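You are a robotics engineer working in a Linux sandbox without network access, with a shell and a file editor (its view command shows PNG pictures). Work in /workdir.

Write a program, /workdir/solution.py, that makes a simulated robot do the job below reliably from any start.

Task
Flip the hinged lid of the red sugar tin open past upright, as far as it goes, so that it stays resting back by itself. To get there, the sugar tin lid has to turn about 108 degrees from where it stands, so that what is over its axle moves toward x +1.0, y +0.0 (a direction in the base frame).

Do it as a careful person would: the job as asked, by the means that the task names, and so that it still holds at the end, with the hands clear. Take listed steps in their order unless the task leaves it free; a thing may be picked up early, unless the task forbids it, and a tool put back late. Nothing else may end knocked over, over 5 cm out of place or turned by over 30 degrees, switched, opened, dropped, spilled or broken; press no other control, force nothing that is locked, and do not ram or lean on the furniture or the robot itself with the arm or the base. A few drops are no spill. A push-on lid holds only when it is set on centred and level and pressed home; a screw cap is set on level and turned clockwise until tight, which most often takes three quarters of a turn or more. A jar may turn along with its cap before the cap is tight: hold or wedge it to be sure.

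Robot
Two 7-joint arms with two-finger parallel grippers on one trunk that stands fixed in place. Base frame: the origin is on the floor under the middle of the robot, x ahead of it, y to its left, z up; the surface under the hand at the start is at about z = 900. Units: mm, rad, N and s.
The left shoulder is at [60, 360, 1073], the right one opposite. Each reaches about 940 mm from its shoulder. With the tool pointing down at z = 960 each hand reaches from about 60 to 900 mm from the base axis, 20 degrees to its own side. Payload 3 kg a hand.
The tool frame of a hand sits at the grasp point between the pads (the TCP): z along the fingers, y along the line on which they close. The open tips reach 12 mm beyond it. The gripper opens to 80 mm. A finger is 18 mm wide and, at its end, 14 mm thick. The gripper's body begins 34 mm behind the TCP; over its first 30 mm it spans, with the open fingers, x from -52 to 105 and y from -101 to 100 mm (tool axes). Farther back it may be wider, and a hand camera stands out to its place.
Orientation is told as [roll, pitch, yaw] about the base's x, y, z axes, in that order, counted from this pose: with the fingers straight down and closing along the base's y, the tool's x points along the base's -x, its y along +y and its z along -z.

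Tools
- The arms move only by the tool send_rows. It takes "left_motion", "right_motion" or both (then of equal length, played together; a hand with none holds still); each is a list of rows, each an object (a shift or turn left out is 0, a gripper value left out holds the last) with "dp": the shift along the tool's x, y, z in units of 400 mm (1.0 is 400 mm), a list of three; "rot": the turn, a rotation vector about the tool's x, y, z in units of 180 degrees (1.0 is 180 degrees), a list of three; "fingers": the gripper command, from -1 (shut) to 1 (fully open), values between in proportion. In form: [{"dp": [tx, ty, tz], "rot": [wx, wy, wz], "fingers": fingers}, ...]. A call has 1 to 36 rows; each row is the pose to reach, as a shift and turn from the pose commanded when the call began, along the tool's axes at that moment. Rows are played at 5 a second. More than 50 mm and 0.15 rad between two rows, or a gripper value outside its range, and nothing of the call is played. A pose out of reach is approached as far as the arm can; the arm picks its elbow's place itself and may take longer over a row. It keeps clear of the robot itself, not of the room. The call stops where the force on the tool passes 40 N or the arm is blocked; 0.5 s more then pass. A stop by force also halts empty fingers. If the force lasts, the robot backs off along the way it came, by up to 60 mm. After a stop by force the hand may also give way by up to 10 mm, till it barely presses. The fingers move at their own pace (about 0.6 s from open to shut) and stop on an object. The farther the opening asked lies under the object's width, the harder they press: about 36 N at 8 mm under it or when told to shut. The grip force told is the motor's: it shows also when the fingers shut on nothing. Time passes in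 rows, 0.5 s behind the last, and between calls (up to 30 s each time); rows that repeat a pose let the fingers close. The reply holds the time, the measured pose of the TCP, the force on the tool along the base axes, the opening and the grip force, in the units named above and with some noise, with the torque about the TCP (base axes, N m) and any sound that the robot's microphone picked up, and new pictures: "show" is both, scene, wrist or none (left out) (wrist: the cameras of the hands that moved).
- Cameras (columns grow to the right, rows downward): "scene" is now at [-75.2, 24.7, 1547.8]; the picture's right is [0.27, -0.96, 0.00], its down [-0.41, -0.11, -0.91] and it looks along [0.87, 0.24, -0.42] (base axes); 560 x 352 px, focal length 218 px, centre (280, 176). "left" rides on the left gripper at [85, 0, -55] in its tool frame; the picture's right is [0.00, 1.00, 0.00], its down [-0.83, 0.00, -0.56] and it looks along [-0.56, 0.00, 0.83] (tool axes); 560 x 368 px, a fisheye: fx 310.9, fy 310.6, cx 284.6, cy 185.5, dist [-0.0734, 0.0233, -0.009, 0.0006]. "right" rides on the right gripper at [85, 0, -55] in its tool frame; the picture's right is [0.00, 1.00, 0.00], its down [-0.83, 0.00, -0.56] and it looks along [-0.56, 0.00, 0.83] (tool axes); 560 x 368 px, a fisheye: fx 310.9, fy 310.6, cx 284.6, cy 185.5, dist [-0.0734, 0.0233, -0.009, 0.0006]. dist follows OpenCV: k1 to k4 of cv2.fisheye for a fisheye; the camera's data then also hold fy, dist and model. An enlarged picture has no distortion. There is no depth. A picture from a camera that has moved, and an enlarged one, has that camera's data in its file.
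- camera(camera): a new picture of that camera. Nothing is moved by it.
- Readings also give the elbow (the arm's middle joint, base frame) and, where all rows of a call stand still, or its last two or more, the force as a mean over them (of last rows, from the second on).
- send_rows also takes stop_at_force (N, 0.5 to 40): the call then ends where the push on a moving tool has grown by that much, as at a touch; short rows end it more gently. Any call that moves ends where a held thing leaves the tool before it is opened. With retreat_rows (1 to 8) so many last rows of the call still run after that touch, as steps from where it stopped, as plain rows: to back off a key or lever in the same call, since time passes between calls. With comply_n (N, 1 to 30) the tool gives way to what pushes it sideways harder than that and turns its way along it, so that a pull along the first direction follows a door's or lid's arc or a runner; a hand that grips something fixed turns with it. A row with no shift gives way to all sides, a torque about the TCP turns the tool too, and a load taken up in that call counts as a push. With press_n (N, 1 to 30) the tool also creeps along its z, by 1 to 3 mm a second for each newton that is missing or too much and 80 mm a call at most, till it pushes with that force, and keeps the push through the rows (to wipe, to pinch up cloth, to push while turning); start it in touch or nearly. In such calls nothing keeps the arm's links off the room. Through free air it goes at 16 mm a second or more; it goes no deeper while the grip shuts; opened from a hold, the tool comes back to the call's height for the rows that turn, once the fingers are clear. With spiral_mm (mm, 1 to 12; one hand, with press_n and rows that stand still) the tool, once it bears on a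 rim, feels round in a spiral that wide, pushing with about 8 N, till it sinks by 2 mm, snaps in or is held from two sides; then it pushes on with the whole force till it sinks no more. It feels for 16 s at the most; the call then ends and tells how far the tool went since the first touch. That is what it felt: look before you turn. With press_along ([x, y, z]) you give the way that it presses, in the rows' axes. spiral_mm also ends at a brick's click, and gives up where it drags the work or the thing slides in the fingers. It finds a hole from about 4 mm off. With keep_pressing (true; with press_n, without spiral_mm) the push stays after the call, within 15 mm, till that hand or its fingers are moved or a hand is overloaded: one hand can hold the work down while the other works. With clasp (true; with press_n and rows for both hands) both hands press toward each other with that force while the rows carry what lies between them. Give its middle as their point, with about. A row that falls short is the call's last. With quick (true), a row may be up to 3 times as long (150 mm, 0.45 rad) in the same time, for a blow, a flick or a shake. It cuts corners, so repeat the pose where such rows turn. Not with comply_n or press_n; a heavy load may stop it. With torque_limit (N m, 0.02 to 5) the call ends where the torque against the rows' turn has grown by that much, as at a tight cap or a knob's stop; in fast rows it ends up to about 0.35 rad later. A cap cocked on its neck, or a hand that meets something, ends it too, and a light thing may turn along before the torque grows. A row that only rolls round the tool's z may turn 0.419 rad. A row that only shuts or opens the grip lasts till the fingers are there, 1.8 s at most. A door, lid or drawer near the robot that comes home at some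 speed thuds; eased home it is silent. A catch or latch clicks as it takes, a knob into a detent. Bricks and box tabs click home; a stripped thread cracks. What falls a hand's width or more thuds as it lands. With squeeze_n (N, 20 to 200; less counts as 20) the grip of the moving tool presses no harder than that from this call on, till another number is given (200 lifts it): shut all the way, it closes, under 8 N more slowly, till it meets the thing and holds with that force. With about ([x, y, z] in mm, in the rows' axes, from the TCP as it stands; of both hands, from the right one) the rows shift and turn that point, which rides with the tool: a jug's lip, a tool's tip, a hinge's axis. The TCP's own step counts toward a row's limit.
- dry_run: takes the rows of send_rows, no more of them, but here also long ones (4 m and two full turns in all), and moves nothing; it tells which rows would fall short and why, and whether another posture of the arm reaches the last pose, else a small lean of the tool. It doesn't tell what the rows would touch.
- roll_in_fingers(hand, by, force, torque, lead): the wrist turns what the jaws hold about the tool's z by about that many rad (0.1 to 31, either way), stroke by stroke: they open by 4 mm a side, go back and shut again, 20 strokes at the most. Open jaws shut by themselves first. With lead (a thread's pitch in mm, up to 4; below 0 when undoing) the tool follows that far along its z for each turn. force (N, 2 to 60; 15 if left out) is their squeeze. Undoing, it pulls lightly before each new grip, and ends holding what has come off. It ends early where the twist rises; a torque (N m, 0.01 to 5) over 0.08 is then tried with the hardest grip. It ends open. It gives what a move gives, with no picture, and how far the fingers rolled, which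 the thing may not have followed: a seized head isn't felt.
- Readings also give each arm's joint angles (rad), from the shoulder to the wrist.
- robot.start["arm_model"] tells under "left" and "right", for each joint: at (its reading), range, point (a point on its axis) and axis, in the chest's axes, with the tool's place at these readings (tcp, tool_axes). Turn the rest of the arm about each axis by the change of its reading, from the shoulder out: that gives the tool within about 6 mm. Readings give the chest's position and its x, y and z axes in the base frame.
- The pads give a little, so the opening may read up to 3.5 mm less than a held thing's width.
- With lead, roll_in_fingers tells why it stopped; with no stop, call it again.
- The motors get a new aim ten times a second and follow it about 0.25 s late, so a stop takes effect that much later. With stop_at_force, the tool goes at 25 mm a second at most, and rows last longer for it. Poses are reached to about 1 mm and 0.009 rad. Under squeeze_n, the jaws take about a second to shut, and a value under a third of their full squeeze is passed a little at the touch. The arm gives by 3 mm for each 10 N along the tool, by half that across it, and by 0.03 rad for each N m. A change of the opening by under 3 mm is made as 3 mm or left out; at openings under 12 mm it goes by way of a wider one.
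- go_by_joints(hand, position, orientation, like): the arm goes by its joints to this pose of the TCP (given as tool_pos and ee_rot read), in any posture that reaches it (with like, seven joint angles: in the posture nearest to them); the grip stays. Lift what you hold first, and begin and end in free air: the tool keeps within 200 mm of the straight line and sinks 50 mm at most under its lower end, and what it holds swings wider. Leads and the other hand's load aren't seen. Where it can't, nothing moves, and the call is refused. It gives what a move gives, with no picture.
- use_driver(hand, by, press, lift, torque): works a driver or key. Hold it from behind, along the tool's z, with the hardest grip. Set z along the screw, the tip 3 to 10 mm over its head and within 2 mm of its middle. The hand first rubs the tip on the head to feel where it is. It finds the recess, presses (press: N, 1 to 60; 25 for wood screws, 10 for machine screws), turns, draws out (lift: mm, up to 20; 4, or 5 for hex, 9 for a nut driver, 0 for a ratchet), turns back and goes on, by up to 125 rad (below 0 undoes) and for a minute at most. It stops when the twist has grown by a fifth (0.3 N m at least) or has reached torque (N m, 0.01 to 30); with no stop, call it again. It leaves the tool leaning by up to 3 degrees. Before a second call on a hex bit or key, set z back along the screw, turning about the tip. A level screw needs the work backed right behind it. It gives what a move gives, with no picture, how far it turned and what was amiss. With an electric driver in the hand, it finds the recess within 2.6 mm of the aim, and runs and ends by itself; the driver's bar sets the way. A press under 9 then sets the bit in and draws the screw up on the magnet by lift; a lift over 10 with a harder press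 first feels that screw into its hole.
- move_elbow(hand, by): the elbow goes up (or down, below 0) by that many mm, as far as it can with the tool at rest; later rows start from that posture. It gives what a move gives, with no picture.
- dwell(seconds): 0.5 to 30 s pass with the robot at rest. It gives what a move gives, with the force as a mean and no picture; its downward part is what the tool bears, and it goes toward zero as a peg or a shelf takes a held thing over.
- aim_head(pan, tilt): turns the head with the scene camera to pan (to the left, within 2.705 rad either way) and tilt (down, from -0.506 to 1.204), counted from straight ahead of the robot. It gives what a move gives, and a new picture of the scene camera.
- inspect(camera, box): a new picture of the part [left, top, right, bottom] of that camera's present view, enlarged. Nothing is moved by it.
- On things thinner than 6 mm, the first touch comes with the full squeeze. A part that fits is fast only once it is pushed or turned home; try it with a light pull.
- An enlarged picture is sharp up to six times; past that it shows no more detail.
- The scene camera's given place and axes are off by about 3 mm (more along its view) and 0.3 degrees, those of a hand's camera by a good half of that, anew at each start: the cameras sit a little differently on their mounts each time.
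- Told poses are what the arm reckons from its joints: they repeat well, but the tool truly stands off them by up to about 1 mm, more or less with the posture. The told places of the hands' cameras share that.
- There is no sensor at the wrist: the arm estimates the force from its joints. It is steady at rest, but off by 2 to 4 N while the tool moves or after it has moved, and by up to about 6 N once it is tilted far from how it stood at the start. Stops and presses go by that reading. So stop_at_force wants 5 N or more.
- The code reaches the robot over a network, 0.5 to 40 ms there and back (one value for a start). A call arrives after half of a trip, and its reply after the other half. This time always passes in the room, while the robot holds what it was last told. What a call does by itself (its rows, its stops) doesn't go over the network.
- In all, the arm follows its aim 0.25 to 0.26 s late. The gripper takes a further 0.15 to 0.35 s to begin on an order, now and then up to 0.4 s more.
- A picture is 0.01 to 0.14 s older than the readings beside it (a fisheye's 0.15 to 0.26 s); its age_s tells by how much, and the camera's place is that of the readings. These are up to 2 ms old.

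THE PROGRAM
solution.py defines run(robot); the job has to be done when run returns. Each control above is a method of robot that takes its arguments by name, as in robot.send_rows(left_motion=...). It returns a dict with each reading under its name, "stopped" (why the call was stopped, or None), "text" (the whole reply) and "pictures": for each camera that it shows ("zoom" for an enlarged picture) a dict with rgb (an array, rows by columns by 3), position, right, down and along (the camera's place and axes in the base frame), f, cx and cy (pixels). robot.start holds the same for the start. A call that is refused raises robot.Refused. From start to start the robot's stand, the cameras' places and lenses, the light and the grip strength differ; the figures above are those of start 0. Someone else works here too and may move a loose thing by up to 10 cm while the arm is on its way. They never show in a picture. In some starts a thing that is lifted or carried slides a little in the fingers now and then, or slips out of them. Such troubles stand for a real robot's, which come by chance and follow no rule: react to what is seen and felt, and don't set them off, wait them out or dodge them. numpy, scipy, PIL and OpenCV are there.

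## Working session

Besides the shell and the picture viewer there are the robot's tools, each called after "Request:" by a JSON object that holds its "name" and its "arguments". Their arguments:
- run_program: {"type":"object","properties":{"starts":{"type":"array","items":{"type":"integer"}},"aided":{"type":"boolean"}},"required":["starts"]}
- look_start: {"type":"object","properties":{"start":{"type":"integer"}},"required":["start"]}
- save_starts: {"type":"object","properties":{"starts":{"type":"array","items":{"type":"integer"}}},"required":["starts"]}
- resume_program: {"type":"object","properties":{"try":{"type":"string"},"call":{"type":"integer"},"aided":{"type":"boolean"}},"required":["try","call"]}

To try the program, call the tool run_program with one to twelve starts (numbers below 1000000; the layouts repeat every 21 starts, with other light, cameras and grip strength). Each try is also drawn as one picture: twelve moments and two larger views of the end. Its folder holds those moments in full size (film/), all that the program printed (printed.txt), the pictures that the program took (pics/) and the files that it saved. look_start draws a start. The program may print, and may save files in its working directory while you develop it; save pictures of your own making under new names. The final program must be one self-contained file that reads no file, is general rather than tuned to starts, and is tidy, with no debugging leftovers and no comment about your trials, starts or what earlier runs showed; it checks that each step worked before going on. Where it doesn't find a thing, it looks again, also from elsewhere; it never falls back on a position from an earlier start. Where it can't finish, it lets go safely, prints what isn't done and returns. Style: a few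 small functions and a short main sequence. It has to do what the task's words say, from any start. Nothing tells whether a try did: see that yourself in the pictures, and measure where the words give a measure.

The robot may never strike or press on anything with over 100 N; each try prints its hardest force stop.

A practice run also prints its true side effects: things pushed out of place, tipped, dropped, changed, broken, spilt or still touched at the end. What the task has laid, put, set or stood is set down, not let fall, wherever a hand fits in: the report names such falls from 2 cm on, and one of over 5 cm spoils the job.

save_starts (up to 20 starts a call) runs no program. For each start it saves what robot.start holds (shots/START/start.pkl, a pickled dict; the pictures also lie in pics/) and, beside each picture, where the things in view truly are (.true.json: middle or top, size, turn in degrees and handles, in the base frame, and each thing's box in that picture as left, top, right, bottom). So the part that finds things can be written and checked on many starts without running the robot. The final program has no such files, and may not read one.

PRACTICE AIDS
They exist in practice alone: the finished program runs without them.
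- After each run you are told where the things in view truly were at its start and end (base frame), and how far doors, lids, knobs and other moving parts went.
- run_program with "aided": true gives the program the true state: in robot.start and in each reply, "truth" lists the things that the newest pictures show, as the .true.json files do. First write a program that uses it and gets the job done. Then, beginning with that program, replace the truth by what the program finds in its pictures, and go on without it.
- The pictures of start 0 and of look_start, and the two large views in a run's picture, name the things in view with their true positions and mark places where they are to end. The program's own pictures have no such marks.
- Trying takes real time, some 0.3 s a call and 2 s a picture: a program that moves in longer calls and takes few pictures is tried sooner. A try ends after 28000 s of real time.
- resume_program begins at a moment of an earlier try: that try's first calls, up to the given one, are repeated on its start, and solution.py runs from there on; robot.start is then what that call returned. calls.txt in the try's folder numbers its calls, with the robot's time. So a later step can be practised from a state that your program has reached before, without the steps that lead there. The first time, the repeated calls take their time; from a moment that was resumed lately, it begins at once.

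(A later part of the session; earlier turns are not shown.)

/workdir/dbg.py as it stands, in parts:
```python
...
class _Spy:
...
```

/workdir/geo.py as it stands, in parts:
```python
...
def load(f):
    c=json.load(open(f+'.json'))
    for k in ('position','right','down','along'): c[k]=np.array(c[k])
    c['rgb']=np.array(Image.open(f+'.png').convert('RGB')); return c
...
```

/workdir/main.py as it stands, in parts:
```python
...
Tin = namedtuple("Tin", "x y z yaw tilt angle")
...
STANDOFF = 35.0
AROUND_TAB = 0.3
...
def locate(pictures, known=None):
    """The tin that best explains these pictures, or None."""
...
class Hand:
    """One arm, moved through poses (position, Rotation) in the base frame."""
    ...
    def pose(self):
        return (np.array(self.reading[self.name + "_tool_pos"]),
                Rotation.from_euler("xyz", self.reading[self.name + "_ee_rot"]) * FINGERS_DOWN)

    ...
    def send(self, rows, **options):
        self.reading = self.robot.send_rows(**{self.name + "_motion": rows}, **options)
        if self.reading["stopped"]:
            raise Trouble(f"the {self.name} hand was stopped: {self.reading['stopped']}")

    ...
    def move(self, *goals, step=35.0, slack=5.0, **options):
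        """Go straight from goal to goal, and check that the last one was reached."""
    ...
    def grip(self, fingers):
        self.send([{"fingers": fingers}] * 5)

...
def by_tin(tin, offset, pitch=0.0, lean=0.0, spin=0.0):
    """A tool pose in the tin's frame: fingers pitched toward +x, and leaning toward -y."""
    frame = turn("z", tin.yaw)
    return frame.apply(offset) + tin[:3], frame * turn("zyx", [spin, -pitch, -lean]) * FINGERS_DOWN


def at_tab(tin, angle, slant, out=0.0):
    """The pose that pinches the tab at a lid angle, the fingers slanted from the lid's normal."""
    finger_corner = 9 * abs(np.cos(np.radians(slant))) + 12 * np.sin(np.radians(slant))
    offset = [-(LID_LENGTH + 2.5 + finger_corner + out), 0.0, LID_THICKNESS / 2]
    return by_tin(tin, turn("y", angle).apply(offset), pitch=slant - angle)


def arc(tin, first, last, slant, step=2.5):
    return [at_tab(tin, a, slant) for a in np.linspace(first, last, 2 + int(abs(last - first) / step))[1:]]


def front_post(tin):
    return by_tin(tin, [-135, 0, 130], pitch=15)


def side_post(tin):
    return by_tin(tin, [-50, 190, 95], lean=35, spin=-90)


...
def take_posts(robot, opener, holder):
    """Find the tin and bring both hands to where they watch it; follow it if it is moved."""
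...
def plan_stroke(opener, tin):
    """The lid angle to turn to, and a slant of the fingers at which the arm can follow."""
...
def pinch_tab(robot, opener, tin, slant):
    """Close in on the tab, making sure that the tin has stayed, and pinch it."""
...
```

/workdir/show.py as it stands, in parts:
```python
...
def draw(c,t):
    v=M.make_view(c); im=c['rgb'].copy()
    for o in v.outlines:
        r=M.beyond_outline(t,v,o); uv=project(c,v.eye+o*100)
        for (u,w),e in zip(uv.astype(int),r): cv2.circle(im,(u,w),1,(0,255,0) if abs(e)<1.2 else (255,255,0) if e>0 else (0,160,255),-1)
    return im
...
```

Request:
{"name": "run_program", "arguments": {"starts": [25,4,9,16,8,2], "aided": true}}

```text
start 25: the program ran to its end; ended at 46 s after 33 calls; force stops 0; side effects: caddy lid is still touched; picture: runs/017_start25/film.png
truly, at the start (base frame, mm): sugar tin lid middle [549.0, -50.0, 1025.0], turned to -0.0 degrees (shut 0.0, open 110.0); sugar tin middle [550.0, -50.0, 960.0], turned -90.0 degrees; fork middle [881.0, 157.0, 982.0], turned 117.0 degrees
truly, at the end (base frame, mm): sugar tin lid middle [550.0, -53.0, 1031.0], turned to 4.4 degrees (shut 0.0, open 110.0); sugar tin middle [548.0, -53.0, 962.0], turned -89.0 degrees; tongs arm middle [876.0, -61.0, 996.0], turned to 0.2 degrees (shut 0.0, open 18.0); kitchen tongs middle [904.0, -68.0, 1020.0], turned 167.0 degrees; nylon scraper middle [891.0, 9.0, 1011.0], turned 73.0 degrees; fork middle [881.0, 157.0, 982.0], turned 117.0 degrees; nylon serving spoon middle [940.0, -43.0, 1044.0], turned -53.0 degrees; salt jar middle [938.0, -133.0, 959.0], turned -90.0 degrees; fork middle [910.0, 143.0, 999.0], turned -18.0 degrees; wooden spatula middle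 [964.0, -30.0, 1067.0], turned -27.0 degrees; fork middle [896.0, 179.0, 973.0], turned 96.0 degrees; cutlery drainer middle [918.0, 160.0, 969.0], turned -90.0 degrees; fork middle [910.0, 190.0, 984.0], turned 90.0 degrees; spoon middle [907.0, 195.0, 995.0], turned 44.0 degrees; fork middle [923.0, 214.0, 996.0], turned 90.0 degrees; fork middle [931.0, 212.0, 997.0], turned 86.0 degrees
truly, parts that move: sugar tin lid turns from 0 (shut) to 110 (open) degrees: -0 at the start, -0 to 4.4 on the way, 4.4 at the end; tongs arm turns from 0 (shut) to 18 (open) degrees: 0.2 at the start, 0.2 to 0.2 on the way, 0.2 at the end; dishwasher auto button slides from 0 (shut) to 2 (open) mm: -0 at the start, -0 to -0 on the way, -0 at the end; dishwasher eco button slides from 0 (shut) to 2 (open) mm: -0 at the start, -0 to -0 on the way, -0 at the end; dishwasher intensive button slides from 0 (shut) to 2 (open) mm: -0 at the start, -0 to -0 on the way, -0 at the end; dishwasher power button slides from 0 (shut) to 2 (open) mm: -0 at the start, -0 to -0 on the way, -0 at the end; dishwasher quick button slides from 0 (shut) to 2 (open) mm: -0 at the start, -0 to -0 on the way, -0 at the end
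scenario 25 ('plain',) 0.0
t12 est [602.3, -51.6, 1021.2, 0.2, -0.1, 0.0] true [601, -50, 1022] -0.0 yaw -90.0 tilt 0 sc 0.94 n4 alt [(0.63, 34)] F [3, 1, -1] w 52.1 0 q7 0.665
t19 est [601.7, -51.9, 1021.9, 0.0, 0.2, 0.0] true [601, -50, 1022] -0.0 yaw -90.0 tilt 0 sc 0.80 n4 alt [(0.44, 43)] F [-1, 0, -1] w 52.1 0 q7 1.398
probe ([6, 4, 0], [-4, 2, 25], 1040.2) ([8, 4, -3], [-4, 2, 25], 1040.2) ([8, 3, -5], [-2, 2, 25], 1040.5) ([8, 4, -7], [-1, 1, 25], 1040.5) ([7, 2, -6], [0, 0, 25], 1040.4) ([7, 3, -7], [1, 0, 25], 1040.3) ([8, 3, -8], [1, -1, 25], 1040.3) ([8, 2, -8], [2, -1, 25], 1040.2) ([5, 1, 0], [-1, -1, 25], 1040.2) ([4, 1, 0], [-1, -1, 25], 1040.2) ([5, 1, 1], [-1, -1, 25], 1040.2)
lid 4.4 tilt 2 elbow [229.1, 249.1, 1330.0] [0.602, 0.412, -0.054, 1.6, 0.354, 1.141, -2.766]

start 4: the program ran to its end; ended at 47 s after 33 calls; force stops 0; side effects: caddy lid is still touched; picture: runs/017_start4/film.png
truly, at the start (base frame, mm): sugar tin lid middle [549.0, -50.0, 1025.0], turned to -0.0 degrees (shut 0.0, open 110.0); sugar tin middle [550.0, -50.0, 960.0], turned -90.0 degrees; fork middle [881.0, 157.0, 982.0], turned 117.0 degrees; wooden fork middle [902.0, 26.0, 1029.0], turned 88.0 degrees; plastic cooking spoon middle [925.0, 38.0, 1047.0], turned 101.0 degrees
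truly, at the end (base frame, mm): sugar tin lid middle [550.0, -51.0, 1031.0], turned to 6.5 degrees (shut 0.0, open 110.0); sugar tin middle [550.0, -51.0, 960.0], turned -89.0 degrees; tongs arm middle [876.0, -61.0, 996.0], turned to 0.2 degrees (shut 0.0, open 18.0); nylon scraper middle [891.0, 10.0, 1011.0], turned 73.0 degrees; kitchen tongs middle [904.0, -68.0, 1020.0], turned 167.0 degrees; utensil crock middle [915.0, -7.0, 970.0], turned -90.0 degrees; fork middle [881.0, 157.0, 982.0], turned 117.0 degrees; nylon serving spoon middle [940.0, -43.0, 1044.0], turned -53.0 degrees; salt jar middle [938.0, -133.0, 959.0], turned -90.0 degrees; wooden spatula middle [964.0, -30.0, 1067.0], turned -27.0 degrees; fork middle [896.0, 179.0, 973.0], turned 96.0 degrees; cutlery drainer middle [918.0, 160.0, 969.0], turned -90.0 degrees; fork middle [910.0, 190.0, 984.0], turned 90.0 degrees; spoon middle [907.0, 195.0, 995.0], turned 44.0 degrees; fork middle [923.0, 214.0, 996.0], turned 90.0 degrees; teaspoon middle [950.0, 198.0, 971.0], turned 32.0 degrees
truly, parts that move: sugar tin lid turns from 0 (shut) to 110 (open) degrees: -0 at the start, -0 to 6.5 on the way, 6.5 at the end; tongs arm turns from 0 (shut) to 18 (open) degrees: 0.2 at the start, 0.2 to 0.2 on the way, 0.2 at the end; dishwasher power button slides from 0 (shut) to 2 (open) mm: -0 at the start, -0 to -0 on the way, -0 at the end
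scenario 4 ('plain',) 0.0
t12 est [599.8, -52.3, 1022.0, -0.1, -0.2, 0.0] true [601, -50, 1022] -0.0 yaw -90.0 tilt 0 sc 0.94 n4 alt [(0.51, 40)] F [0, 0, 0] w 51.9 0 q7 0.667
t20 est [598.6, -51.8, 1022.0, 0.1, -0.0, 0.0] true [601, -50, 1022] -0.0 yaw -90.0 tilt 0 sc 0.82 n4 alt [(0.45, 44)] F [-2, 0, 3] w 51.9 0 q7 1.328
probe ([3, -3, 1], [-5, 3, 24], 1041.0) ([5, -1, -2], [-3, 2, 24], 1041.0) ([8, 2, -6], [-3, 2, 24], 1040.7) ([8, 1, -5], [-3, 2, 24], 1040.7) ([4, 0, 1], [-5, 3, 24], 1041.0) ([5, 1, 0], [-5, 3, 24], 1041.0) ([5, 1, 0], [-5, 3, 24], 1041.0) ([5, 2, -1], [-5, 3, 24], 1041.0) ([6, 1, -1], [-6, 3, 24], 1041.0) ([5, 2, -1], [-5, 3, 24], 1041.0) ([4, 0, -1], [-5, 3, 24], 1041.0)
lid 6.5 tilt 1 elbow [226.1, 248.0, 1330.9] [0.63, 0.403, -0.089, 1.611, 0.379, 1.148, -2.772]

start 9: the program ran to its end; ended at 48 s after 33 calls; force stops 0; side effects: caddy lid is still touched; picture: runs/017_start9/film.png
truly, at the start (base frame, mm): sugar tin lid middle [599.0, 0.0, 1025.0], turned to -0.0 degrees (shut 0.0, open 110.0)
truly, at the end (base frame, mm): sugar tin lid middle [599.0, -1.0, 1031.0], turned to 6.3 degrees (shut 0.0, open 110.0); sugar tin middle [600.0, -1.0, 960.0], turned -89.0 degrees; tongs arm middle [926.0, -11.0, 996.0], turned to 0.2 degrees (shut 0.0, open 18.0); nylon scraper middle [941.0, 59.0, 1011.0], turned 73.0 degrees; kitchen tongs middle [954.0, -18.0, 1020.0], turned 167.0 degrees; utensil crock middle [965.0, 43.0, 970.0], turned -90.0 degrees; fork middle [931.0, 207.0, 982.0], turned 117.0 degrees; nylon serving spoon middle [990.0, 7.0, 1044.0], turned -53.0 degrees; salt jar middle [988.0, -83.0, 959.0], turned -90.0 degrees; fork middle [960.0, 193.0, 999.0], turned -18.0 degrees; wooden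 spatula middle [1014.0, 20.0, 1067.0], turned -27.0 degrees; fork middle [946.0, 229.0, 973.0], turned 96.0 degrees; cutlery drainer middle [968.0, 210.0, 969.0], turned -90.0 degrees; fork middle [960.0, 240.0, 984.0], turned 90.0 degrees; tongs lock ring middle [1027.0, -35.0, 1156.0], slid to 0.0 (shut 0.0, open 6.0); spoon middle [957.0, 245.0, 995.0], turned 44.0 degrees
truly, parts that move: sugar tin lid turns from 0 (shut) to 110 (open) degrees: -0 at the start, -0 to 6.3 on the way, 6.3 at the end; tongs arm turns from 0 (shut) to 18 (open) degrees: 0.2 at the start, 0.2 to 0.2 on the way, 0.2 at the end; tongs lock ring slides from 0 (shut) to 6 (open) mm: 0 at the start, 0 to 0 on the way, 0 at the end
scenario 9 ('plain',) 0.0
t13 est [650.1, -2.1, 1021.8, -0.1, -0.2, 0.0] true [651, 0, 1022] -0.0 yaw -90.0 tilt 0 sc 0.94 n4 alt [(0.53, 41)] F [1, 1, -1] w 52.0 0 q7 0.787
t21 est [649.2, -1.7, 1021.9, 0.3, 0.1, 0.2] true [651, 0, 1022] -0.0 yaw -90.0 tilt 0 sc 0.82 n4 alt [(0.44, 45)] F [3, 1, -1] w 52.0 0 q7 1.805
probe ([3, 2, 1], [-6, 3, 26], 1041.1) ([5, 2, -2], [-5, 2, 26], 1041.1) ([5, 2, -6], [-4, 2, 26], 1040.9) ([5, 1, -6], [-3, 1, 25], 1040.9) ([3, 0, 0], [-4, 2, 25], 1041.0) ([3, 2, -2], [-2, 2, 26], 1041.4) ([2, 0, -3], [-2, 0, 24], 1041.5) ([2, 0, -3], [-2, 0, 25], 1041.5) ([2, 0, -4], [-2, 0, 25], 1041.7) ([3, 0, -4], [-2, 0, 25], 1041.8) ([3, 1, -3], [-2, -1, 25], 1041.8)
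lid 6.3 tilt 0 elbow [240.1, 259.9, 1326.9] [0.543, 0.428, -0.093, 1.58, 0.346, 1.11, -2.845]

start 16: the program ran to its end; ended at 46 s after 33 calls; force stops 0; side effects: caddy lid is still touched; picture: runs/017_start16/film.png
truly, at the start (base frame, mm): sugar tin lid middle [549.0, 0.0, 1025.0], turned to -0.0 degrees (shut 0.0, open 110.0); sugar tin middle [550.0, 0.0, 960.0], turned -90.0 degrees; fork middle [881.0, 207.0, 982.0], turned 117.0 degrees; spoon middle [907.0, 245.0, 995.0], turned 44.0 degrees
truly, at the end (base frame, mm): sugar tin lid middle [550.0, -1.0, 1031.0], turned to 4.2 degrees (shut 0.0, open 110.0); sugar tin middle [548.0, -1.0, 962.0], turned -91.0 degrees; tongs arm middle [876.0, -11.0, 996.0], turned to 0.2 degrees (shut 0.0, open 18.0); nylon scraper middle [891.0, 59.0, 1011.0], turned 73.0 degrees; kitchen tongs middle [904.0, -18.0, 1020.0], turned 167.0 degrees; utensil crock middle [915.0, 43.0, 970.0], turned -90.0 degrees; fork middle [881.0, 207.0, 982.0], turned 117.0 degrees; nylon serving spoon middle [940.0, 7.0, 1044.0], turned -53.0 degrees; salt jar middle [938.0, -83.0, 959.0], turned -90.0 degrees; wooden spatula middle [964.0, 20.0, 1067.0], turned -27.0 degrees; fork middle [896.0, 229.0, 973.0], turned 96.0 degrees; cutlery drainer middle [918.0, 210.0, 969.0], turned -90.0 degrees; fork middle [910.0, 240.0, 984.0], turned 90.0 degrees; spoon middle [907.0, 245.0, 995.0], turned 44.0 degrees; fork middle [923.0, 264.0, 996.0], turned 90.0 degrees; teaspoon middle [950.0, 248.0, 971.0], turned 31.0 degrees
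truly, parts that move: sugar tin lid turns from 0 (shut) to 110 (open) degrees: -0 at the start, -0 to 4.2 on the way, 4.2 at the end; tongs arm turns from 0 (shut) to 18 (open) degrees: 0.2 at the start, 0.2 to 0.2 on the way, 0.2 at the end; dishwasher auto button slides from 0 (shut) to 2 (open) mm: -0 at the start, -0 to -0 on the way, -0 at the end; dishwasher eco button slides from 0 (shut) to 2 (open) mm: -0 at the start, -0 to -0 on the way, -0 at the end; dishwasher intensive button slides from 0 (shut) to 2 (open) mm: -0 at the start, -0 to -0 on the way, -0 at the end; dishwasher power button slides from 0 (shut) to 2 (open) mm: -0 at the start, -0 to -0 on the way, -0 at the end; dishwasher quick button slides from 0 (shut) to 2 (open) mm: -0 at the start, -0 to -0 on the way, -0 at the end
scenario 16 ('plain',) 0.0
t12 est [600.4, 1.1, 1022.2, -0.1, -0.1, 0.0] true [601, 0, 1022] -0.0 yaw -90.0 tilt 0 sc 0.93 n4 alt [(0.55, 36)] F [-1, 0, 1] w 52.1 0 q7 0.813
t19 est [599.7, 1.8, 1022.7, 0.5, 0.0, 0.0] true [601, 0, 1022] -0.0 yaw -90.0 tilt 0 sc 0.81 n4 alt [(0.44, 42)] F [0, -1, 3] w 52.1 0 q7 1.667
probe ([8, 3, -1], [-6, 2, 26], 1041.0) ([9, 3, -2], [-6, 2, 26], 1041.2) ([9, 3, -4], [-5, 2, 25], 1041.1) ([9, 2, -6], [-4, 0, 25], 1041.2) ([10, 3, -6], [-4, 0, 25], 1041.2) ([10, 4, -8], [-4, 0, 25], 1041.2) ([10, 3, -8], [-3, -1, 25], 1041.1) ([10, 4, -9], [-2, -2, 25], 1041.0) ([7, 1, -1], [-6, -1, 26], 1040.9) ([6, 2, -2], [-4, -1, 25], 1040.9) ([6, 2, -1], [-4, -1, 25], 1040.9)
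lid 4.2 tilt 2 elbow [218.9, 279.8, 1346.9] [0.443, 0.321, 0.051, 1.73, 0.326, 1.119, -2.808]

start 8: the program ran to its end; ended at 47 s after 33 calls; force stops 0; side effects: caddy lid is still touched; picture: runs/017_start8/film.png
truly, at the start (base frame, mm): sugar tin lid middle [549.0, 0.0, 1025.0], turned to -0.0 degrees (shut 0.0, open 110.0); sugar tin middle [550.0, 0.0, 960.0], turned -90.0 degrees
truly, at the end (base frame, mm): sugar tin lid middle [549.0, -1.0, 1031.0], turned to 7.0 degrees (shut 0.0, open 110.0); sugar tin middle [550.0, -1.0, 960.0], turned -90.0 degrees; tongs arm middle [876.0, -11.0, 996.0], turned to 0.2 degrees (shut 0.0, open 18.0); nylon scraper middle [891.0, 59.0, 1011.0], turned 73.0 degrees; kitchen tongs middle [904.0, -18.0, 1020.0], turned 167.0 degrees; utensil crock middle [915.0, 43.0, 970.0], turned -90.0 degrees; fork middle [881.0, 207.0, 982.0], turned 117.0 degrees; nylon serving spoon middle [940.0, 7.0, 1044.0], turned -53.0 degrees; salt jar middle [938.0, -83.0, 959.0], turned -90.0 degrees; fork middle [910.0, 193.0, 999.0], turned -18.0 degrees; wooden spatula middle [964.0, 20.0, 1067.0], turned -27.0 degrees; fork middle [896.0, 229.0, 973.0], turned 96.0 degrees; cutlery drainer middle [918.0, 210.0, 969.0], turned -90.0 degrees; fork middle [910.0, 240.0, 984.0], turned 90.0 degrees; spoon middle [907.0, 245.0, 995.0], turned 44.0 degrees; fork middle [923.0, 264.0, 996.0], turned 90.0 degrees
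truly, parts that move: sugar tin lid turns from 0 (shut) to 110 (open) degrees: -0 at the start, -0 to 7 on the way, 7 at the end; tongs arm turns from 0 (shut) to 18 (open) degrees: 0.2 at the start, 0.2 to 0.2 on the way, 0.2 at the end; dishwasher intensive button slides from 0 (shut) to 2 (open) mm: -0 at the start, -0 to -0 on the way, -0 at the end; dishwasher auto button slides from 0 (shut) to 2 (open) mm: -0 at the start, -0 to -0 on the way, -0 at the end; dishwasher eco button slides from 0 (shut) to 2 (open) mm: -0 at the start, -0 to -0 on the way, -0 at the end; dishwasher power button slides from 0 (shut) to 2 (open) mm: -0 at the start, -0 to -0 on the way, -0 at the end; dishwasher quick button slides from 0 (shut) to 2 (open) mm: -0 at the start, -0 to -0 on the way, -0 at the end
scenario 8 ('plain',) 0.0
t12 est [603.4, -1.5, 1021.9, -0.2, -0.2, 0.0] true [601, 0, 1022] -0.0 yaw -90.0 tilt 0 sc 0.94 n4 alt [(0.54, 35)] F [1, 0, 1] w 51.9 0 q7 0.808
t19 est [602.6, -1.3, 1023.0, 0.1, 0.0, 0.0] true [601, 0, 1022] -0.0 yaw -90.0 tilt 0 sc 0.80 n4 alt [(0.45, 43)] F [1, -1, 2] w 51.9 0 q7 1.663
probe ([6, 0, -2], [-4, 1, 25], 1040.7) ([8, 1, -4], [-3, 1, 25], 1040.8) ([6, 0, -4], [-3, 1, 24], 1040.8) ([4, 0, -1], [-5, 0, 25], 1040.8) ([4, 0, -1], [-4, 0, 25], 1040.8) ([4, 0, -1], [-4, 0, 25], 1040.8) ([4, 0, -2], [-4, 0, 25], 1040.8) ([5, 0, -2], [-4, 0, 25], 1040.8) ([6, 0, -2], [-4, 0, 25], 1040.8) ([6, 0, -2], [-4, 0, 25], 1040.8) ([6, 0, -2], [-4, 0, 25], 1040.8)
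lid 7.0 tilt 0 elbow [218.1, 272.8, 1344.9] [0.517, 0.33, -0.031, 1.716, 0.351, 1.131, -2.833]

start 2: the program ran to its end; ended at 47 s after 33 calls; force stops 0; side effects: caddy lid is still touched; picture: runs/017_start2/film.png
truly, at the start (base frame, mm): sugar tin lid middle [549.0, 0.0, 1025.0], turned to -0.0 degrees (shut 0.0, open 110.0); fork middle [881.0, 207.0, 982.0], turned 117.0 degrees; spoon middle [907.0, 245.0, 995.0], turned 44.0 degrees; fork middle [896.0, 229.0, 973.0], turned 96.0 degrees; plastic cooking spoon middle [925.0, 87.0, 1047.0], turned 101.0 degrees; wooden fork middle [902.0, 76.0, 1029.0], turned 88.0 degrees; fork middle [910.0, 193.0, 999.0], turned -18.0 degrees; fork middle [910.0, 240.0, 984.0], turned 90.0 degrees; fork middle [923.0, 264.0, 996.0], turned 90.0 degrees; sugar tin middle [550.0, 0.0, 960.0], turned -90.0 degrees; fork middle [931.0, 262.0, 997.0], turned 86.0 degrees; fork middle [924.0, 152.0, 999.0], turned -83.0 degrees; nylon scraper middle [891.0, 59.0, 1011.0], turned 73.0 degrees; spoon middle [957.0, 175.0, 1006.0], turned -29.0 degrees; spoon middle [945.0, 168.0, 997.0], turned -54.0 degrees; cutlery drainer middle [918.0, 210.0, 969.0], turned -90.0 degrees
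truly, at the end (base frame, mm): sugar tin lid middle [550.0, -1.0, 1031.0], turned to 6.8 degrees (shut 0.0, open 110.0); sugar tin middle [550.0, -1.0, 960.0], turned -90.0 degrees; tongs arm middle [876.0, -11.0, 996.0], turned to 0.2 degrees (shut 0.0, open 18.0); nylon scraper middle [891.0, 59.0, 1011.0], turned 73.0 degrees; kitchen tongs middle [904.0, -18.0, 1020.0], turned 167.0 degrees; fork middle [881.0, 207.0, 982.0], turned 117.0 degrees; nylon serving spoon middle [940.0, 7.0, 1044.0], turned -53.0 degrees; salt jar middle [938.0, -83.0, 959.0], turned -90.0 degrees; fork middle [910.0, 193.0, 999.0], turned -18.0 degrees; wooden spatula middle [964.0, 20.0, 1067.0], turned -27.0 degrees; fork middle [896.0, 229.0, 973.0], turned 96.0 degrees; cutlery drainer middle [918.0, 210.0, 969.0], turned -90.0 degrees; fork middle [910.0, 240.0, 984.0], turned 90.0 degrees; spoon middle [907.0, 245.0, 995.0], turned 44.0 degrees; fork middle [923.0, 264.0, 996.0], turned 90.0 degrees; teaspoon middle [950.0, 248.0, 971.0], turned 31.0 degrees
truly, parts that move: sugar tin lid turns from 0 (shut) to 110 (open) degrees: -0 at the start, -0 to 6.8 on the way, 6.8 at the end; tongs arm turns from 0 (shut) to 18 (open) degrees: 0.2 at the start, 0.2 to 0.2 on the way, 0.2 at the end; dishwasher auto button slides from 0 (shut) to 2 (open) mm: -0 at the start, -0 to -0 on the way, -0 at the end; dishwasher eco button slides from 0 (shut) to 2 (open) mm: -0 at the start, -0 to -0 on the way, -0 at the end; dishwasher intensive button slides from 0 (shut) to 2 (open) mm: -0 at the start, -0 to -0 on the way, -0 at the end; dishwasher power button slides from 0 (shut) to 2 (open) mm: -0 at the start, -0 to -0 on the way, -0 at the end; dishwasher quick button slides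 from 0 (shut) to 2 (open) mm: -0 at the start, -0 to -0 on the way, -0 at the end
scenario 2 ('plain',) 0.0
t12 est [601.0, -1.0, 1021.4, 0.2, -0.0, 0.0] true [601, 0, 1022] -0.0 yaw -90.0 tilt 0 sc 0.93 n4 alt [(0.5, 43)] F [2, 0, 0] w 51.9 0 q7 0.813
t20 est [600.6, -0.8, 1022.1, 0.2, 0.1, 0.2] true [601, 0, 1022] -0.0 yaw -90.0 tilt 0 sc 0.81 n4 alt [(0.45, 43)] F [4, -2, 1] w 51.9 0 q7 1.646
probe ([5, 0, -1], [-4, 2, 25], 1040.8) ([4, -1, -1], [-2, 1, 25], 1040.8) ([1, -1, 0], [-2, 2, 25], 1040.9) ([1, -1, 1], [-3, 2, 25], 1041.0) ([1, -1, 0], [-3, 2, 25], 1041.0) ([3, -1, 0], [-4, 2, 25], 1041.0) ([3, 1, -1], [-4, 2, 25], 1040.9) ([2, -1, 1], [-3, 2, 25], 1040.9) ([2, 2, 0], [-3, 2, 25], 1040.9) ([2, 1, 1], [-3, 2, 24], 1040.9) ([2, 0, 0], [-3, 2, 24], 1040.9)
lid 6.8 tilt 0 elbow [222.9, 282.0, 1345.0] [0.398, 0.33, 0.099, 1.719, 0.304, 1.126, -2.803]
```

```bash
cd /workdir && cat runs/017_start25/calls.txt | sed -n 12,24p | tr '\n' ';'; cat main.py > solution.py; cat >> solution.py <<'EOF'

def run(robot):
    opener, holder = Hand(robot, "right"), Hand(robot, "left")
    tin = Tin(601.7, -51.9, 1021.9, 0.0, 0.2, 0.0); slant = float(np.interp(602.3, [500, 750], [32, 54]))
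    def say(tag, R): print(tag, 'L', np.round(R['left_tool_pos'], 1).tolist(), np.round(R['left_wrist_force'], 1).tolist(), 'R', np.round(R['right_wrist_force'], 1).tolist(), R['stopped'], [x for x in R['text'].split('\n') if not x.startswith(('left_', 'right_', 'chest', 'head', 'time'))])
    say('start', robot.start)
    down = holder.pose()[1].inv().apply([0, 0, -1])
    holder.send([{}] * 10, press_n=30, press_along=down.tolist(), keep_pressing=True); say('press', holder.reading)
    say('dwell', robot.dwell(seconds=1))
    for i in range(4):
        R = robot.send_rows(left_motion=[{"dp": (down * 1.0 / 400).tolist()}] * 3); say('deeper', R)
        say('dwell', robot.dwell(seconds=1))
EOF
```

```text
12 19.2 s dwell;13 19.2 s camera;14 19.2 s camera;15 21.6 s send_rows;16 23.5 s send_rows;17 25.8 s send_rows;18 30.4 s send_rows;19 31.5 s send_rows;20 34.0 s send_rows;21 35.1 s send_rows;22 36.2 s send_rows;23 37.3 s send_rows;24 38.4 s send_rows;
```

Request:
{"name": "resume_program", "arguments": {"try": "017_start25", "call": 19, "aided": true}}

```text
start 25: the program ran to its end; ended at 46 s after 10 calls; force stops 0; side effects: caddy lid is still touched; picture: runs/018_start25/film.png
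truly, at the start (base frame, mm): sugar tin lid middle [549.0, -50.0, 1025.0], turned to -0.0 degrees (shut 0.0, open 110.0); sugar tin middle [550.0, -50.0, 960.0], turned -90.0 degrees; fork middle [881.0, 157.0, 982.0], turned 117.0 degrees
truly, at the end (base frame, mm): sugar tin lid middle [549.0, -52.0, 1025.0], turned to -0.0 degrees (shut 0.0, open 110.0); sugar tin middle [550.0, -52.0, 960.0], turned -89.0 degrees; tongs arm middle [876.0, -61.0, 996.0], turned to 0.2 degrees (shut 0.0, open 18.0); nylon scraper middle [891.0, 9.0, 1011.0], turned 73.0 degrees; kitchen tongs middle [904.0, -68.0, 1020.0], turned 167.0 degrees; wooden fork middle [902.0, 26.0, 1029.0], turned 88.0 degrees; utensil crock middle [915.0, -7.0, 970.0], turned -90.0 degrees; plastic cooking spoon middle [925.0, 37.0, 1047.0], turned 101.0 degrees; fork middle [881.0, 157.0, 982.0], turned 117.0 degrees; fork middle [924.0, 102.0, 999.0], turned -83.0 degrees; nylon serving spoon middle [940.0, -43.0, 1044.0], turned -53.0 degrees; salt jar middle [938.0, -133.0, 959.0], turned -90.0 degrees; fork middle [910.0, 143.0, 999.0], turned -18.0 degrees; wooden spatula middle [964.0, -30.0, 1067.0], turned -27.0 degrees; fork middle [896.0, 179.0, 973.0], turned 96.0 degrees; spoon middle [945.0, 118.0, 997.0], turned -54.0 degrees
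truly, parts that move: sugar tin lid turns from 0 (shut) to 110 (open) degrees: -0 at the start, -0 to -0 on the way, -0 at the end; tongs arm turns from 0 (shut) to 18 (open) degrees: 0.2 at the start, 0.2 to 0.2 on the way, 0.2 at the end
start L [605.1, -36.0, 1049.7] [-0.2, -0.1, -1.6] R [0.8, -0.1, -1.3] None ["left joints allow a turn about the tool's z of: [0.873, -5.061]"]
press L [605.6, -37.0, 1040.5] [-6.5, 2.9, 30.2] R [5.4, 1.0, -0.1] None ["left joints allow a turn about the tool's z of: [0.873, -5.061]"]
dwell L [605.7, -37.0, 1040.5] [-6.0, 2.7, 30.2] R [5.5, 1.0, -0.1] None []
deeper L [605.6, -37.0, 1040.5] [-4.6, 0.3, 31.2] R [5.2, 1.2, -0.9] None ["left joints allow a turn about the tool's z of: [0.873, -5.061]"]
dwell L [605.6, -37.1, 1040.5] [-4.5, 0.3, 31.2] R [5.1, 1.2, -1.0] None []
deeper L [605.7, -37.1, 1040.5] [-4.6, 0.6, 32.7] R [5.2, 1.1, -1.0] None ["left joints allow a turn about the tool's z of: [0.873, -5.061]"]
dwell L [605.7, -37.1, 1040.4] [-4.6, 0.4, 32.6] R [5.2, 1.0, -1.0] None []
deeper L [605.8, -37.1, 1040.4] [-5.2, 0.7, 34.3] R [5.6, 1.1, -1.1] None ["left joints allow a turn about the tool's z of: [0.873, -5.061]"]
dwell L [605.8, -37.1, 1040.4] [-4.9, 0.5, 34.3] R [5.4, 0.9, -0.8] None []
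deeper L [605.8, -37.1, 1040.4] [-5.7, 1.1, 35.8] R [5.7, 0.9, -0.9] None ["left joints allow a turn about the tool's z of: [0.873, -5.061]"]
dwell L [605.9, -37.1, 1040.4] [-5.3, 0.8, 36.0] R [5.9, 0.8, -0.7] None []
```

```bash
cd /workdir && cat main.py dbg.py > solution.py; cat >> solution.py <<'EOF'

def run(robot):
    global look
    look = _look
    robot = _Spy(robot)
    opener, holder = Hand(robot, "right"), Hand(robot, "left")
    tin = take_posts(robot, opener, holder)
    for P, step in [(20, 0.7), (20, 2.5), (20, 5), (15, 0.7), (15, 2.5), (15, 5), (11, 2.5), (11, 5)]:
        tin = look(robot, tin)._replace(angle=0)
        last, slant = plan_stroke(opener, tin)
        tin = pinch_tab(robot, opener, tin, slant)
        def over_hinge(aside, up):
            return by_tin(tin, [3, aside, up], pitch=min(slant - tin.angle - 52, 0), lean=15, spin=-180)
        holder.grip(-1)
        holder.move(over_hinge(150, 70), over_hinge(15, 50))
        holder.move(over_hinge(15, 28), step=8)
        F0 = holder.reading['left_wrist_force'][2]
        down = holder.pose()[1].inv().apply([0, 0, -1])
        holder.send([{}] * 10, press_n=P, press_along=down.tolist(), keep_pressing=True)
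        opener.move(*arc(tin, tin.angle, 10, slant, step=step + .01), slack=10)
        for n in ('left', 'right'): robot.camera(camera=n)
        R = opener.reading
        print('P', P, round(R['left_wrist_force'][2] - F0, 1), 'step', step, 'lid', robot.T['sugar tin lid']['now'], 'tilt', robot.T['sugar tin']['tilt'], robot.T['sugar tin lid']['pivot'], 'F', R['right_wrist_force'], 'elbow', R['left_elbow'])
        holder.move(over_hinge(15, 55), step=8, slack=25)
        holder.move(over_hinge(150, 70), side_post(tin)); holder.grip(1)
        opener.move(*arc(tin, 10, -2, slant), slack=15)
        opener.grip(AROUND_TAB); opener.move(at_tab(tin, 0, slant, STANDOFF), step=10)
    opener.move(front_post(tin))
EOF
python -c "import solution"
```

```text
(no output)
```

Request:
{"name": "run_program", "arguments": {"starts": [25,16], "aided": true}}

```text
start 25: the program crashed; ended at 119 s after 78 calls; force stops 0; side effects: none; picture: runs/019_start25/film.png
truly, at the start (base frame, mm): sugar tin lid middle [549.0, -50.0, 1025.0], turned to -0.0 degrees (shut 0.0, open 110.0); sugar tin middle [550.0, -50.0, 960.0], turned -90.0 degrees; fork middle [881.0, 157.0, 982.0], turned 117.0 degrees
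truly, at the end (base frame, mm): sugar tin lid middle [550.0, -59.0, 1025.0], turned to -0.0 degrees (shut 0.0, open 110.0); sugar tin middle [551.0, -59.0, 960.0], turned -91.0 degrees; dishwasher auto button middle [388.0, -63.0, 783.0], slid to -0.0 (shut 0.0, open 2.0); dishwasher eco button middle [388.0, -31.0, 783.0], slid to -0.0 (shut 0.0, open 2.0); dishwasher intensive button middle [388.0, -95.0, 783.0], slid to -0.0 (shut 0.0, open 2.0); dishwasher quick button middle [388.0, -127.0, 783.0], slid to -0.0 (shut 0.0, open 2.0); dishwasher power button middle [388.0, 13.0, 783.0], slid to -0.0 (shut 0.0, open 2.0); fork middle [881.0, 157.0, 982.0], turned 117.0 degrees; wooden fork middle [902.0, 26.0, 1029.0], turned 88.0 degrees; fork middle [896.0, 179.0, 973.0], turned 96.0 degrees; nylon scraper middle [891.0, 9.0, 1011.0], turned 73.0 degrees; fork middle [910.0, 143.0, 999.0], turned -18.0 degrees; plastic cooking spoon middle [925.0, 37.0, 1047.0], turned 101.0 degrees; fork middle [910.0, 190.0, 984.0], turned 90.0 degrees; spoon middle [907.0, 195.0, 995.0], turned 44.0 degrees; fork middle [924.0, 102.0, 999.0], turned -83.0 degrees
truly, parts that move: sugar tin lid turns from 0 (shut) to 110 (open) degrees: -0 at the start, -0 to 9.4 on the way, -0 at the end; tongs arm turns from 0 (shut) to 18 (open) degrees: 0.2 at the start, 0.2 to 0.2 on the way, 0.2 at the end; dishwasher intensive button slides from 0 (shut) to 2 (open) mm: -0 at the start, -0 to -0 on the way, -0 at the end; dishwasher power button slides from 0 (shut) to 2 (open) mm: -0 at the start, -0 to -0 on the way, -0 at the end; dishwasher quick button slides from 0 (shut) to 2 (open) mm: -0 at the start, -0 to -0 on the way, -0 at the end; dishwasher auto button slides from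 0 (shut) to 2 (open) mm: -0 at the start, -0 to -0 on the way, -0 at the end; dishwasher eco button slides from 0 (shut) to 2 (open) mm: -0 at the start, -0 to -0 on the way, -0 at the end
P 20 19.5 step 0.7 lid 6.4 tilt 3 [600.0, -52.0, 1022.0] F [1.0, -0.6, -3.1] elbow [235.0, 247.0, 1325.0]
  [send_rows] ['heard: click']
P 20 21.4 step 2.5 lid 0.0 tilt 10 [603.0, -56.0, 1020.0] F [1.8, -0.1, -8.3] elbow [239.0, 250.2, 1323.2]
P 20 20.8 step 5 lid 0.0 tilt 10 [602.0, -60.0, 1020.0] F [3.7, -0.8, -4.5] elbow [244.1, 256.0, 1321.9]
Traceback (most recent call last):
  File "solution.py", line 446, in run
    opener.grip(AROUND_TAB); opener.move(at_tab(tin, 0, slant, STANDOFF), step=10)
                             ~~~~~~~~~~~^^^^^^^^^^^^^^^^^^^^^^^^^^^^^^^^^^^^^^^^^^
  File "solution.py", line 221, in move
    raise Trouble(f"the {self.name} hand fell short of its goal")
<run_path>.Trouble: the right hand fell short of its goal

start 16: the program crashed; ended at 71 s after 47 calls; force stops 0; side effects: caddy lid is still touched; picture: runs/019_start16/film.png
truly, at the start (base frame, mm): sugar tin lid middle [549.0, 0.0, 1025.0], turned to -0.0 degrees (shut 0.0, open 110.0); sugar tin middle [550.0, 0.0, 960.0], turned -90.0 degrees; fork middle [881.0, 207.0, 982.0], turned 117.0 degrees; spoon middle [907.0, 245.0, 995.0], turned 44.0 degrees
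truly, at the end (base frame, mm): sugar tin lid middle [548.0, 8.0, 1028.0], turned to -0.0 degrees (shut 0.0, open 110.0); sugar tin middle [545.0, 8.0, 963.0], turned -96.0 degrees; tongs arm middle [876.0, -11.0, 996.0], turned to 0.2 degrees (shut 0.0, open 18.0); nylon scraper middle [891.0, 59.0, 1011.0], turned 73.0 degrees; kitchen tongs middle [904.0, -18.0, 1020.0], turned 167.0 degrees; wooden fork middle [902.0, 76.0, 1029.0], turned 88.0 degrees; utensil crock middle [915.0, 43.0, 970.0], turned -90.0 degrees; plastic cooking spoon middle [925.0, 87.0, 1047.0], turned 101.0 degrees; fork middle [881.0, 207.0, 982.0], turned 117.0 degrees; fork middle [924.0, 152.0, 999.0], turned -83.0 degrees; nylon serving spoon middle [940.0, 7.0, 1044.0], turned -53.0 degrees; fork middle [910.0, 193.0, 999.0], turned -18.0 degrees; salt jar middle [938.0, -83.0, 959.0], turned -90.0 degrees; wooden spatula middle [964.0, 20.0, 1067.0], turned -27.0 degrees; fork middle [896.0, 229.0, 973.0], turned 96.0 degrees; spoon middle [945.0, 168.0, 997.0], turned -54.0 degrees
truly, parts that move: sugar tin lid turns from 0 (shut) to 110 (open) degrees: -0 at the start, -0 to 0.1 on the way, -0 at the end; tongs arm turns from 0 (shut) to 18 (open) degrees: 0.2 at the start, 0.2 to 0.2 on the way, 0.2 at the end; dishwasher auto button slides from 0 (shut) to 2 (open) mm: -0 at the start, -0 to -0 on the way, -0 at the end; dishwasher eco button slides from 0 (shut) to 2 (open) mm: -0 at the start, -0 to -0 on the way, -0 at the end; dishwasher intensive button slides from 0 (shut) to 2 (open) mm: -0 at the start, -0 to -0 on the way, -0 at the end; dishwasher power button slides from 0 (shut) to 2 (open) mm: -0 at the start, -0 to -0 on the way, -0 at the end; dishwasher quick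 button slides from 0 (shut) to 2 (open) mm: -0 at the start, -0 to -0 on the way, -0 at the end
P 20 19.4 step 0.7 lid 0.1 tilt 9 [602.0, 0.0, 1020.0] F [4.2, 0.7, -2.6] elbow [224.0, 279.0, 1342.9]
  [send_rows] ['stopped in row 4 (right hand): the held thing left the tool; the commanded pose is now the measured one']
Traceback (most recent call last):
  File "solution.py", line 439, in run
    opener.move(*arc(tin, tin.angle, 10, slant, step=step + .01), slack=10)
    ~~~~~~~~~~~^^^^^^^^^^^^^^^^^^^^^^^^^^^^^^^^^^^^^^^^^^^^^^^^^^^^^^^^^^^^
  File "solution.py", line 217, in move
    self.send(self.rows(poses), **options)
    ~~~~~~~~~^^^^^^^^^^^^^^^^^^^^^^^^^^^^^
  File "solution.py", line 200, in send
    raise Trouble(f"the {self.name} hand was stopped: {self.reading['stopped']}")
<run_path>.Trouble: the right hand was stopped: stopped in row 4 (right hand): the held thing left the tool; the commanded pose is now the measured one
```

View /workdir/runs/019_start16/film.png

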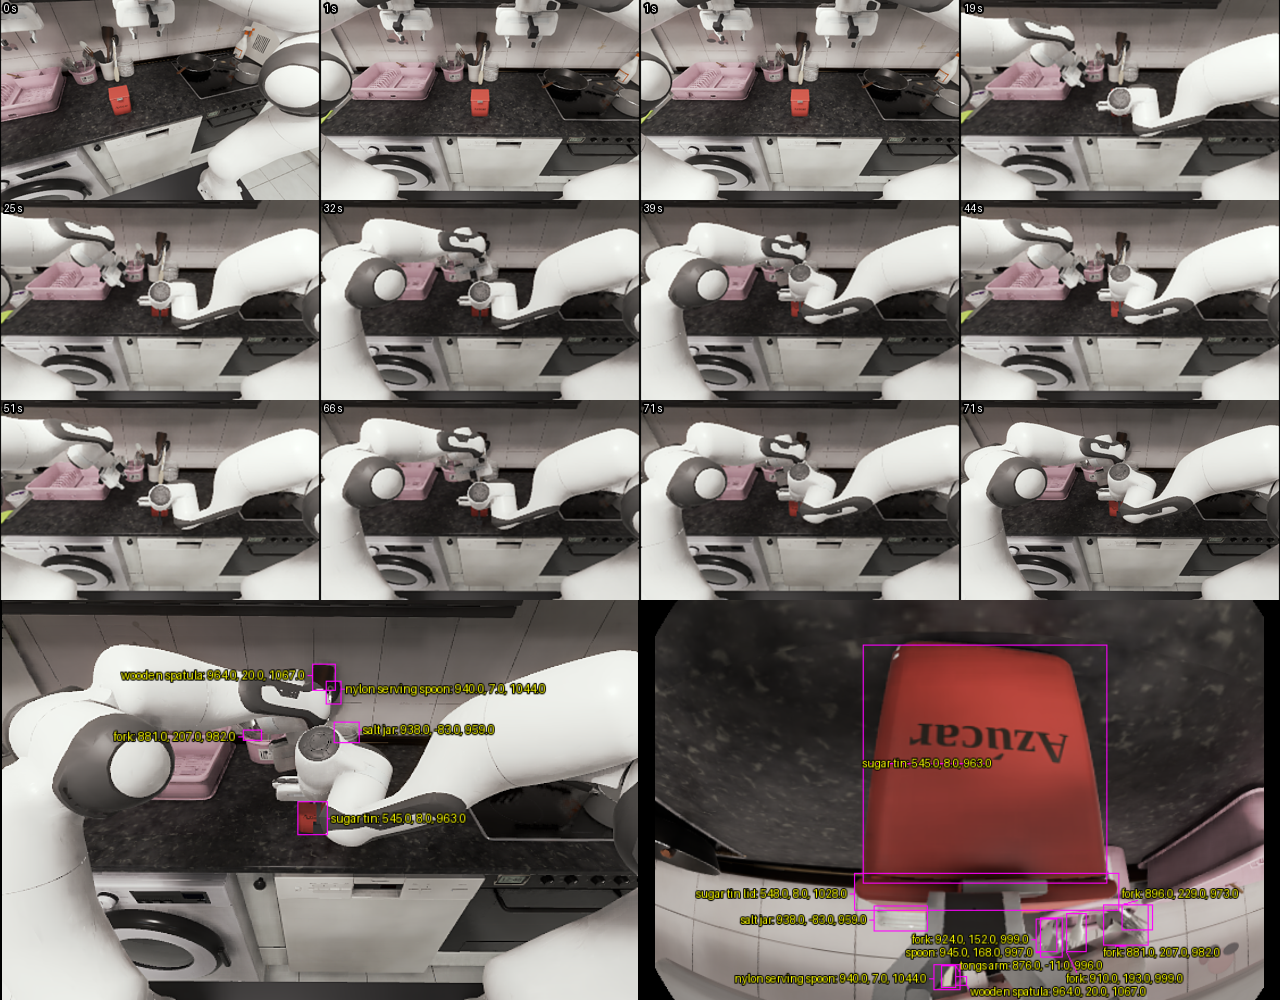

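```bash
cd /workdir && ls runs/019_start16/pics | grep png | tr '\n' ' '; tail -22 runs/019_start16/calls.txt | tr '\n' ';'
```

```text
000_left.png 000_right.png 000_scene.png 001_scene.png 002_scene.png 009_left.png 010_right.png 012_left.png 013_right.png 018_left.png 019_right.png 030_left.png 031_right.png 041_left.png 042_right.png 046_left.png 047_right.png 26 38.6 s camera;27 40.1 s send_rows;28 44.4 s send_rows;29 46.7 s send_rows;30 48.2 s send_rows;31 50.6 s send_rows;32 51.9 s send_rows;33 52.9 s dwell;34 52.9 s camera;35 52.9 s camera;36 53.4 s dry_run;37 54.2 s send_rows;38 55.2 s dwell;39 55.2 s camera;40 55.2 s camera;41 57.6 s send_rows;42 59.5 s send_rows;43 61.6 s send_rows;44 65.9 s send_rows;45 67.0 s send_rows;46 69.5 s send_rows;47 70.9 s send_rows;
```

```bash
cd /workdir && python - <<'EOF'
import numpy as np, main as M
from geo import load
from show import draw
from PIL import Image
np.set_printoptions(suppress=True,linewidth=200)
P='runs/019_start16/pics/'
ims=[]
for a in [(18,19),(41,42),(46,47)]:
    pics=[load(P+'%03d_left'%a[0]),load(P+'%03d_right'%a[1])]
    t=M.locate(pics,M.Tin(601,0,1022,0,0,0)); print(a,np.round(t,1))
    ims.append(np.hstack([draw(p,t) for p in pics]))
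Image.fromarray(np.vstack(ims[1:])).save('pics/a.png')
EOF
ls runs/019_start16/film
```

```text
(18, 19) [ 599.6    1.7 1022.8    0.4    0.1    0. ]
(41, 42) [ 599.1    3.1 1022.8   -0.2    0.     0. ]
(46, 47) [ 599.3    3.5 1023.     0.    -0.     0. ]
00_0s.png
01_1s.png
02_1s.png
03_19s.png
04_25s.png
05_32s.png
06_39s.png
07_44s.png
08_51s.png
09_66s.png
10_71s.png
11_71s.png
```

View /workdir/pics/a.png

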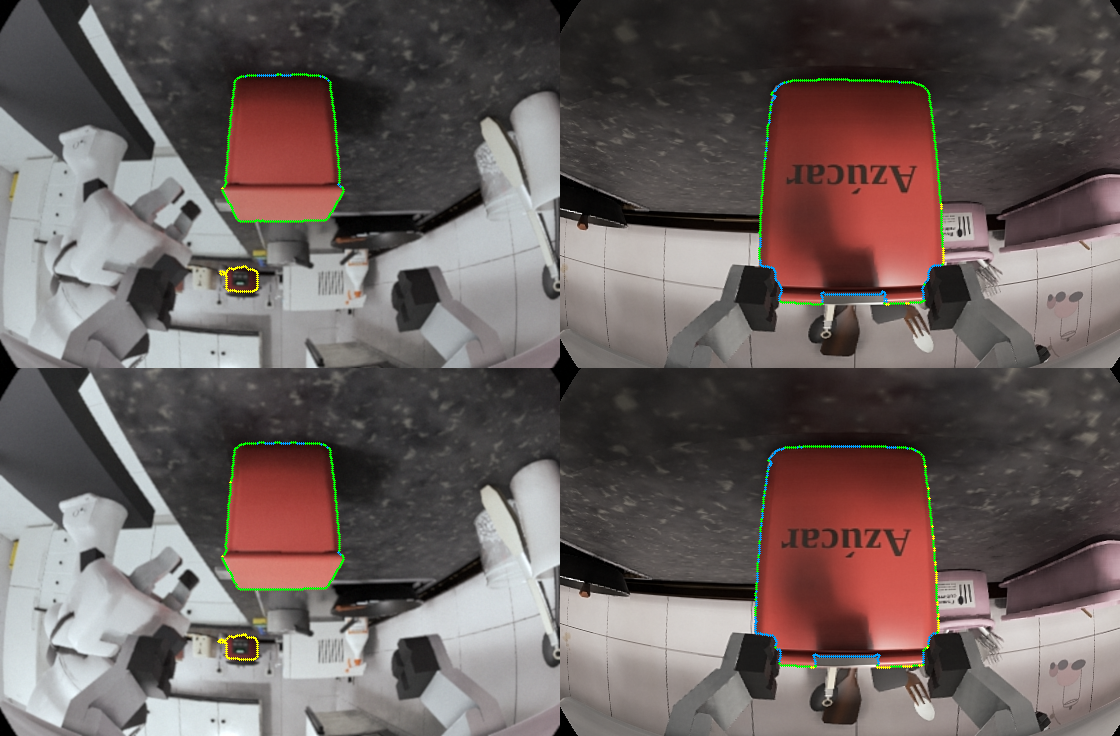

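```bash
cd /workdir && cat main.py > solution.py; cat >> solution.py <<'EOF'

def run(robot):
    opener, holder = Hand(robot, "right"), Hand(robot, "left")
    tin = Tin(599.3, 3.5, 1023., 0., 0., 0.); slant = float(np.interp(599.1, [500, 750], [32, 54]))
    def say(tag, R): print(tag, 'L', np.round(R['left_tool_pos'], 1).tolist(), np.round(R['left_wrist_force'], 1).tolist(), 'R', np.round(R['right_tool_pos'], 1).tolist(), np.round(R['right_wrist_force'], 1).tolist(), R['right_width'], R['right_finger_force'], R['stopped'])
    say('start', robot.start)
    prev = opener.pose()
    for g in arc(tin, 0, 10, slant, step=1.01):
        row = {'dp': (prev[1].inv().apply(g[0] - prev[0]) / 400).tolist(), 'rot': ((prev[1].inv() * g[1]).as_rotvec() / np.pi).tolist()}
        prev = g
        R = robot.send_rows(right_motion=[row]); say('up', R)
        if R['stopped']: break
    robot.camera(camera='right')
EOF
```

```text
(no output)
```

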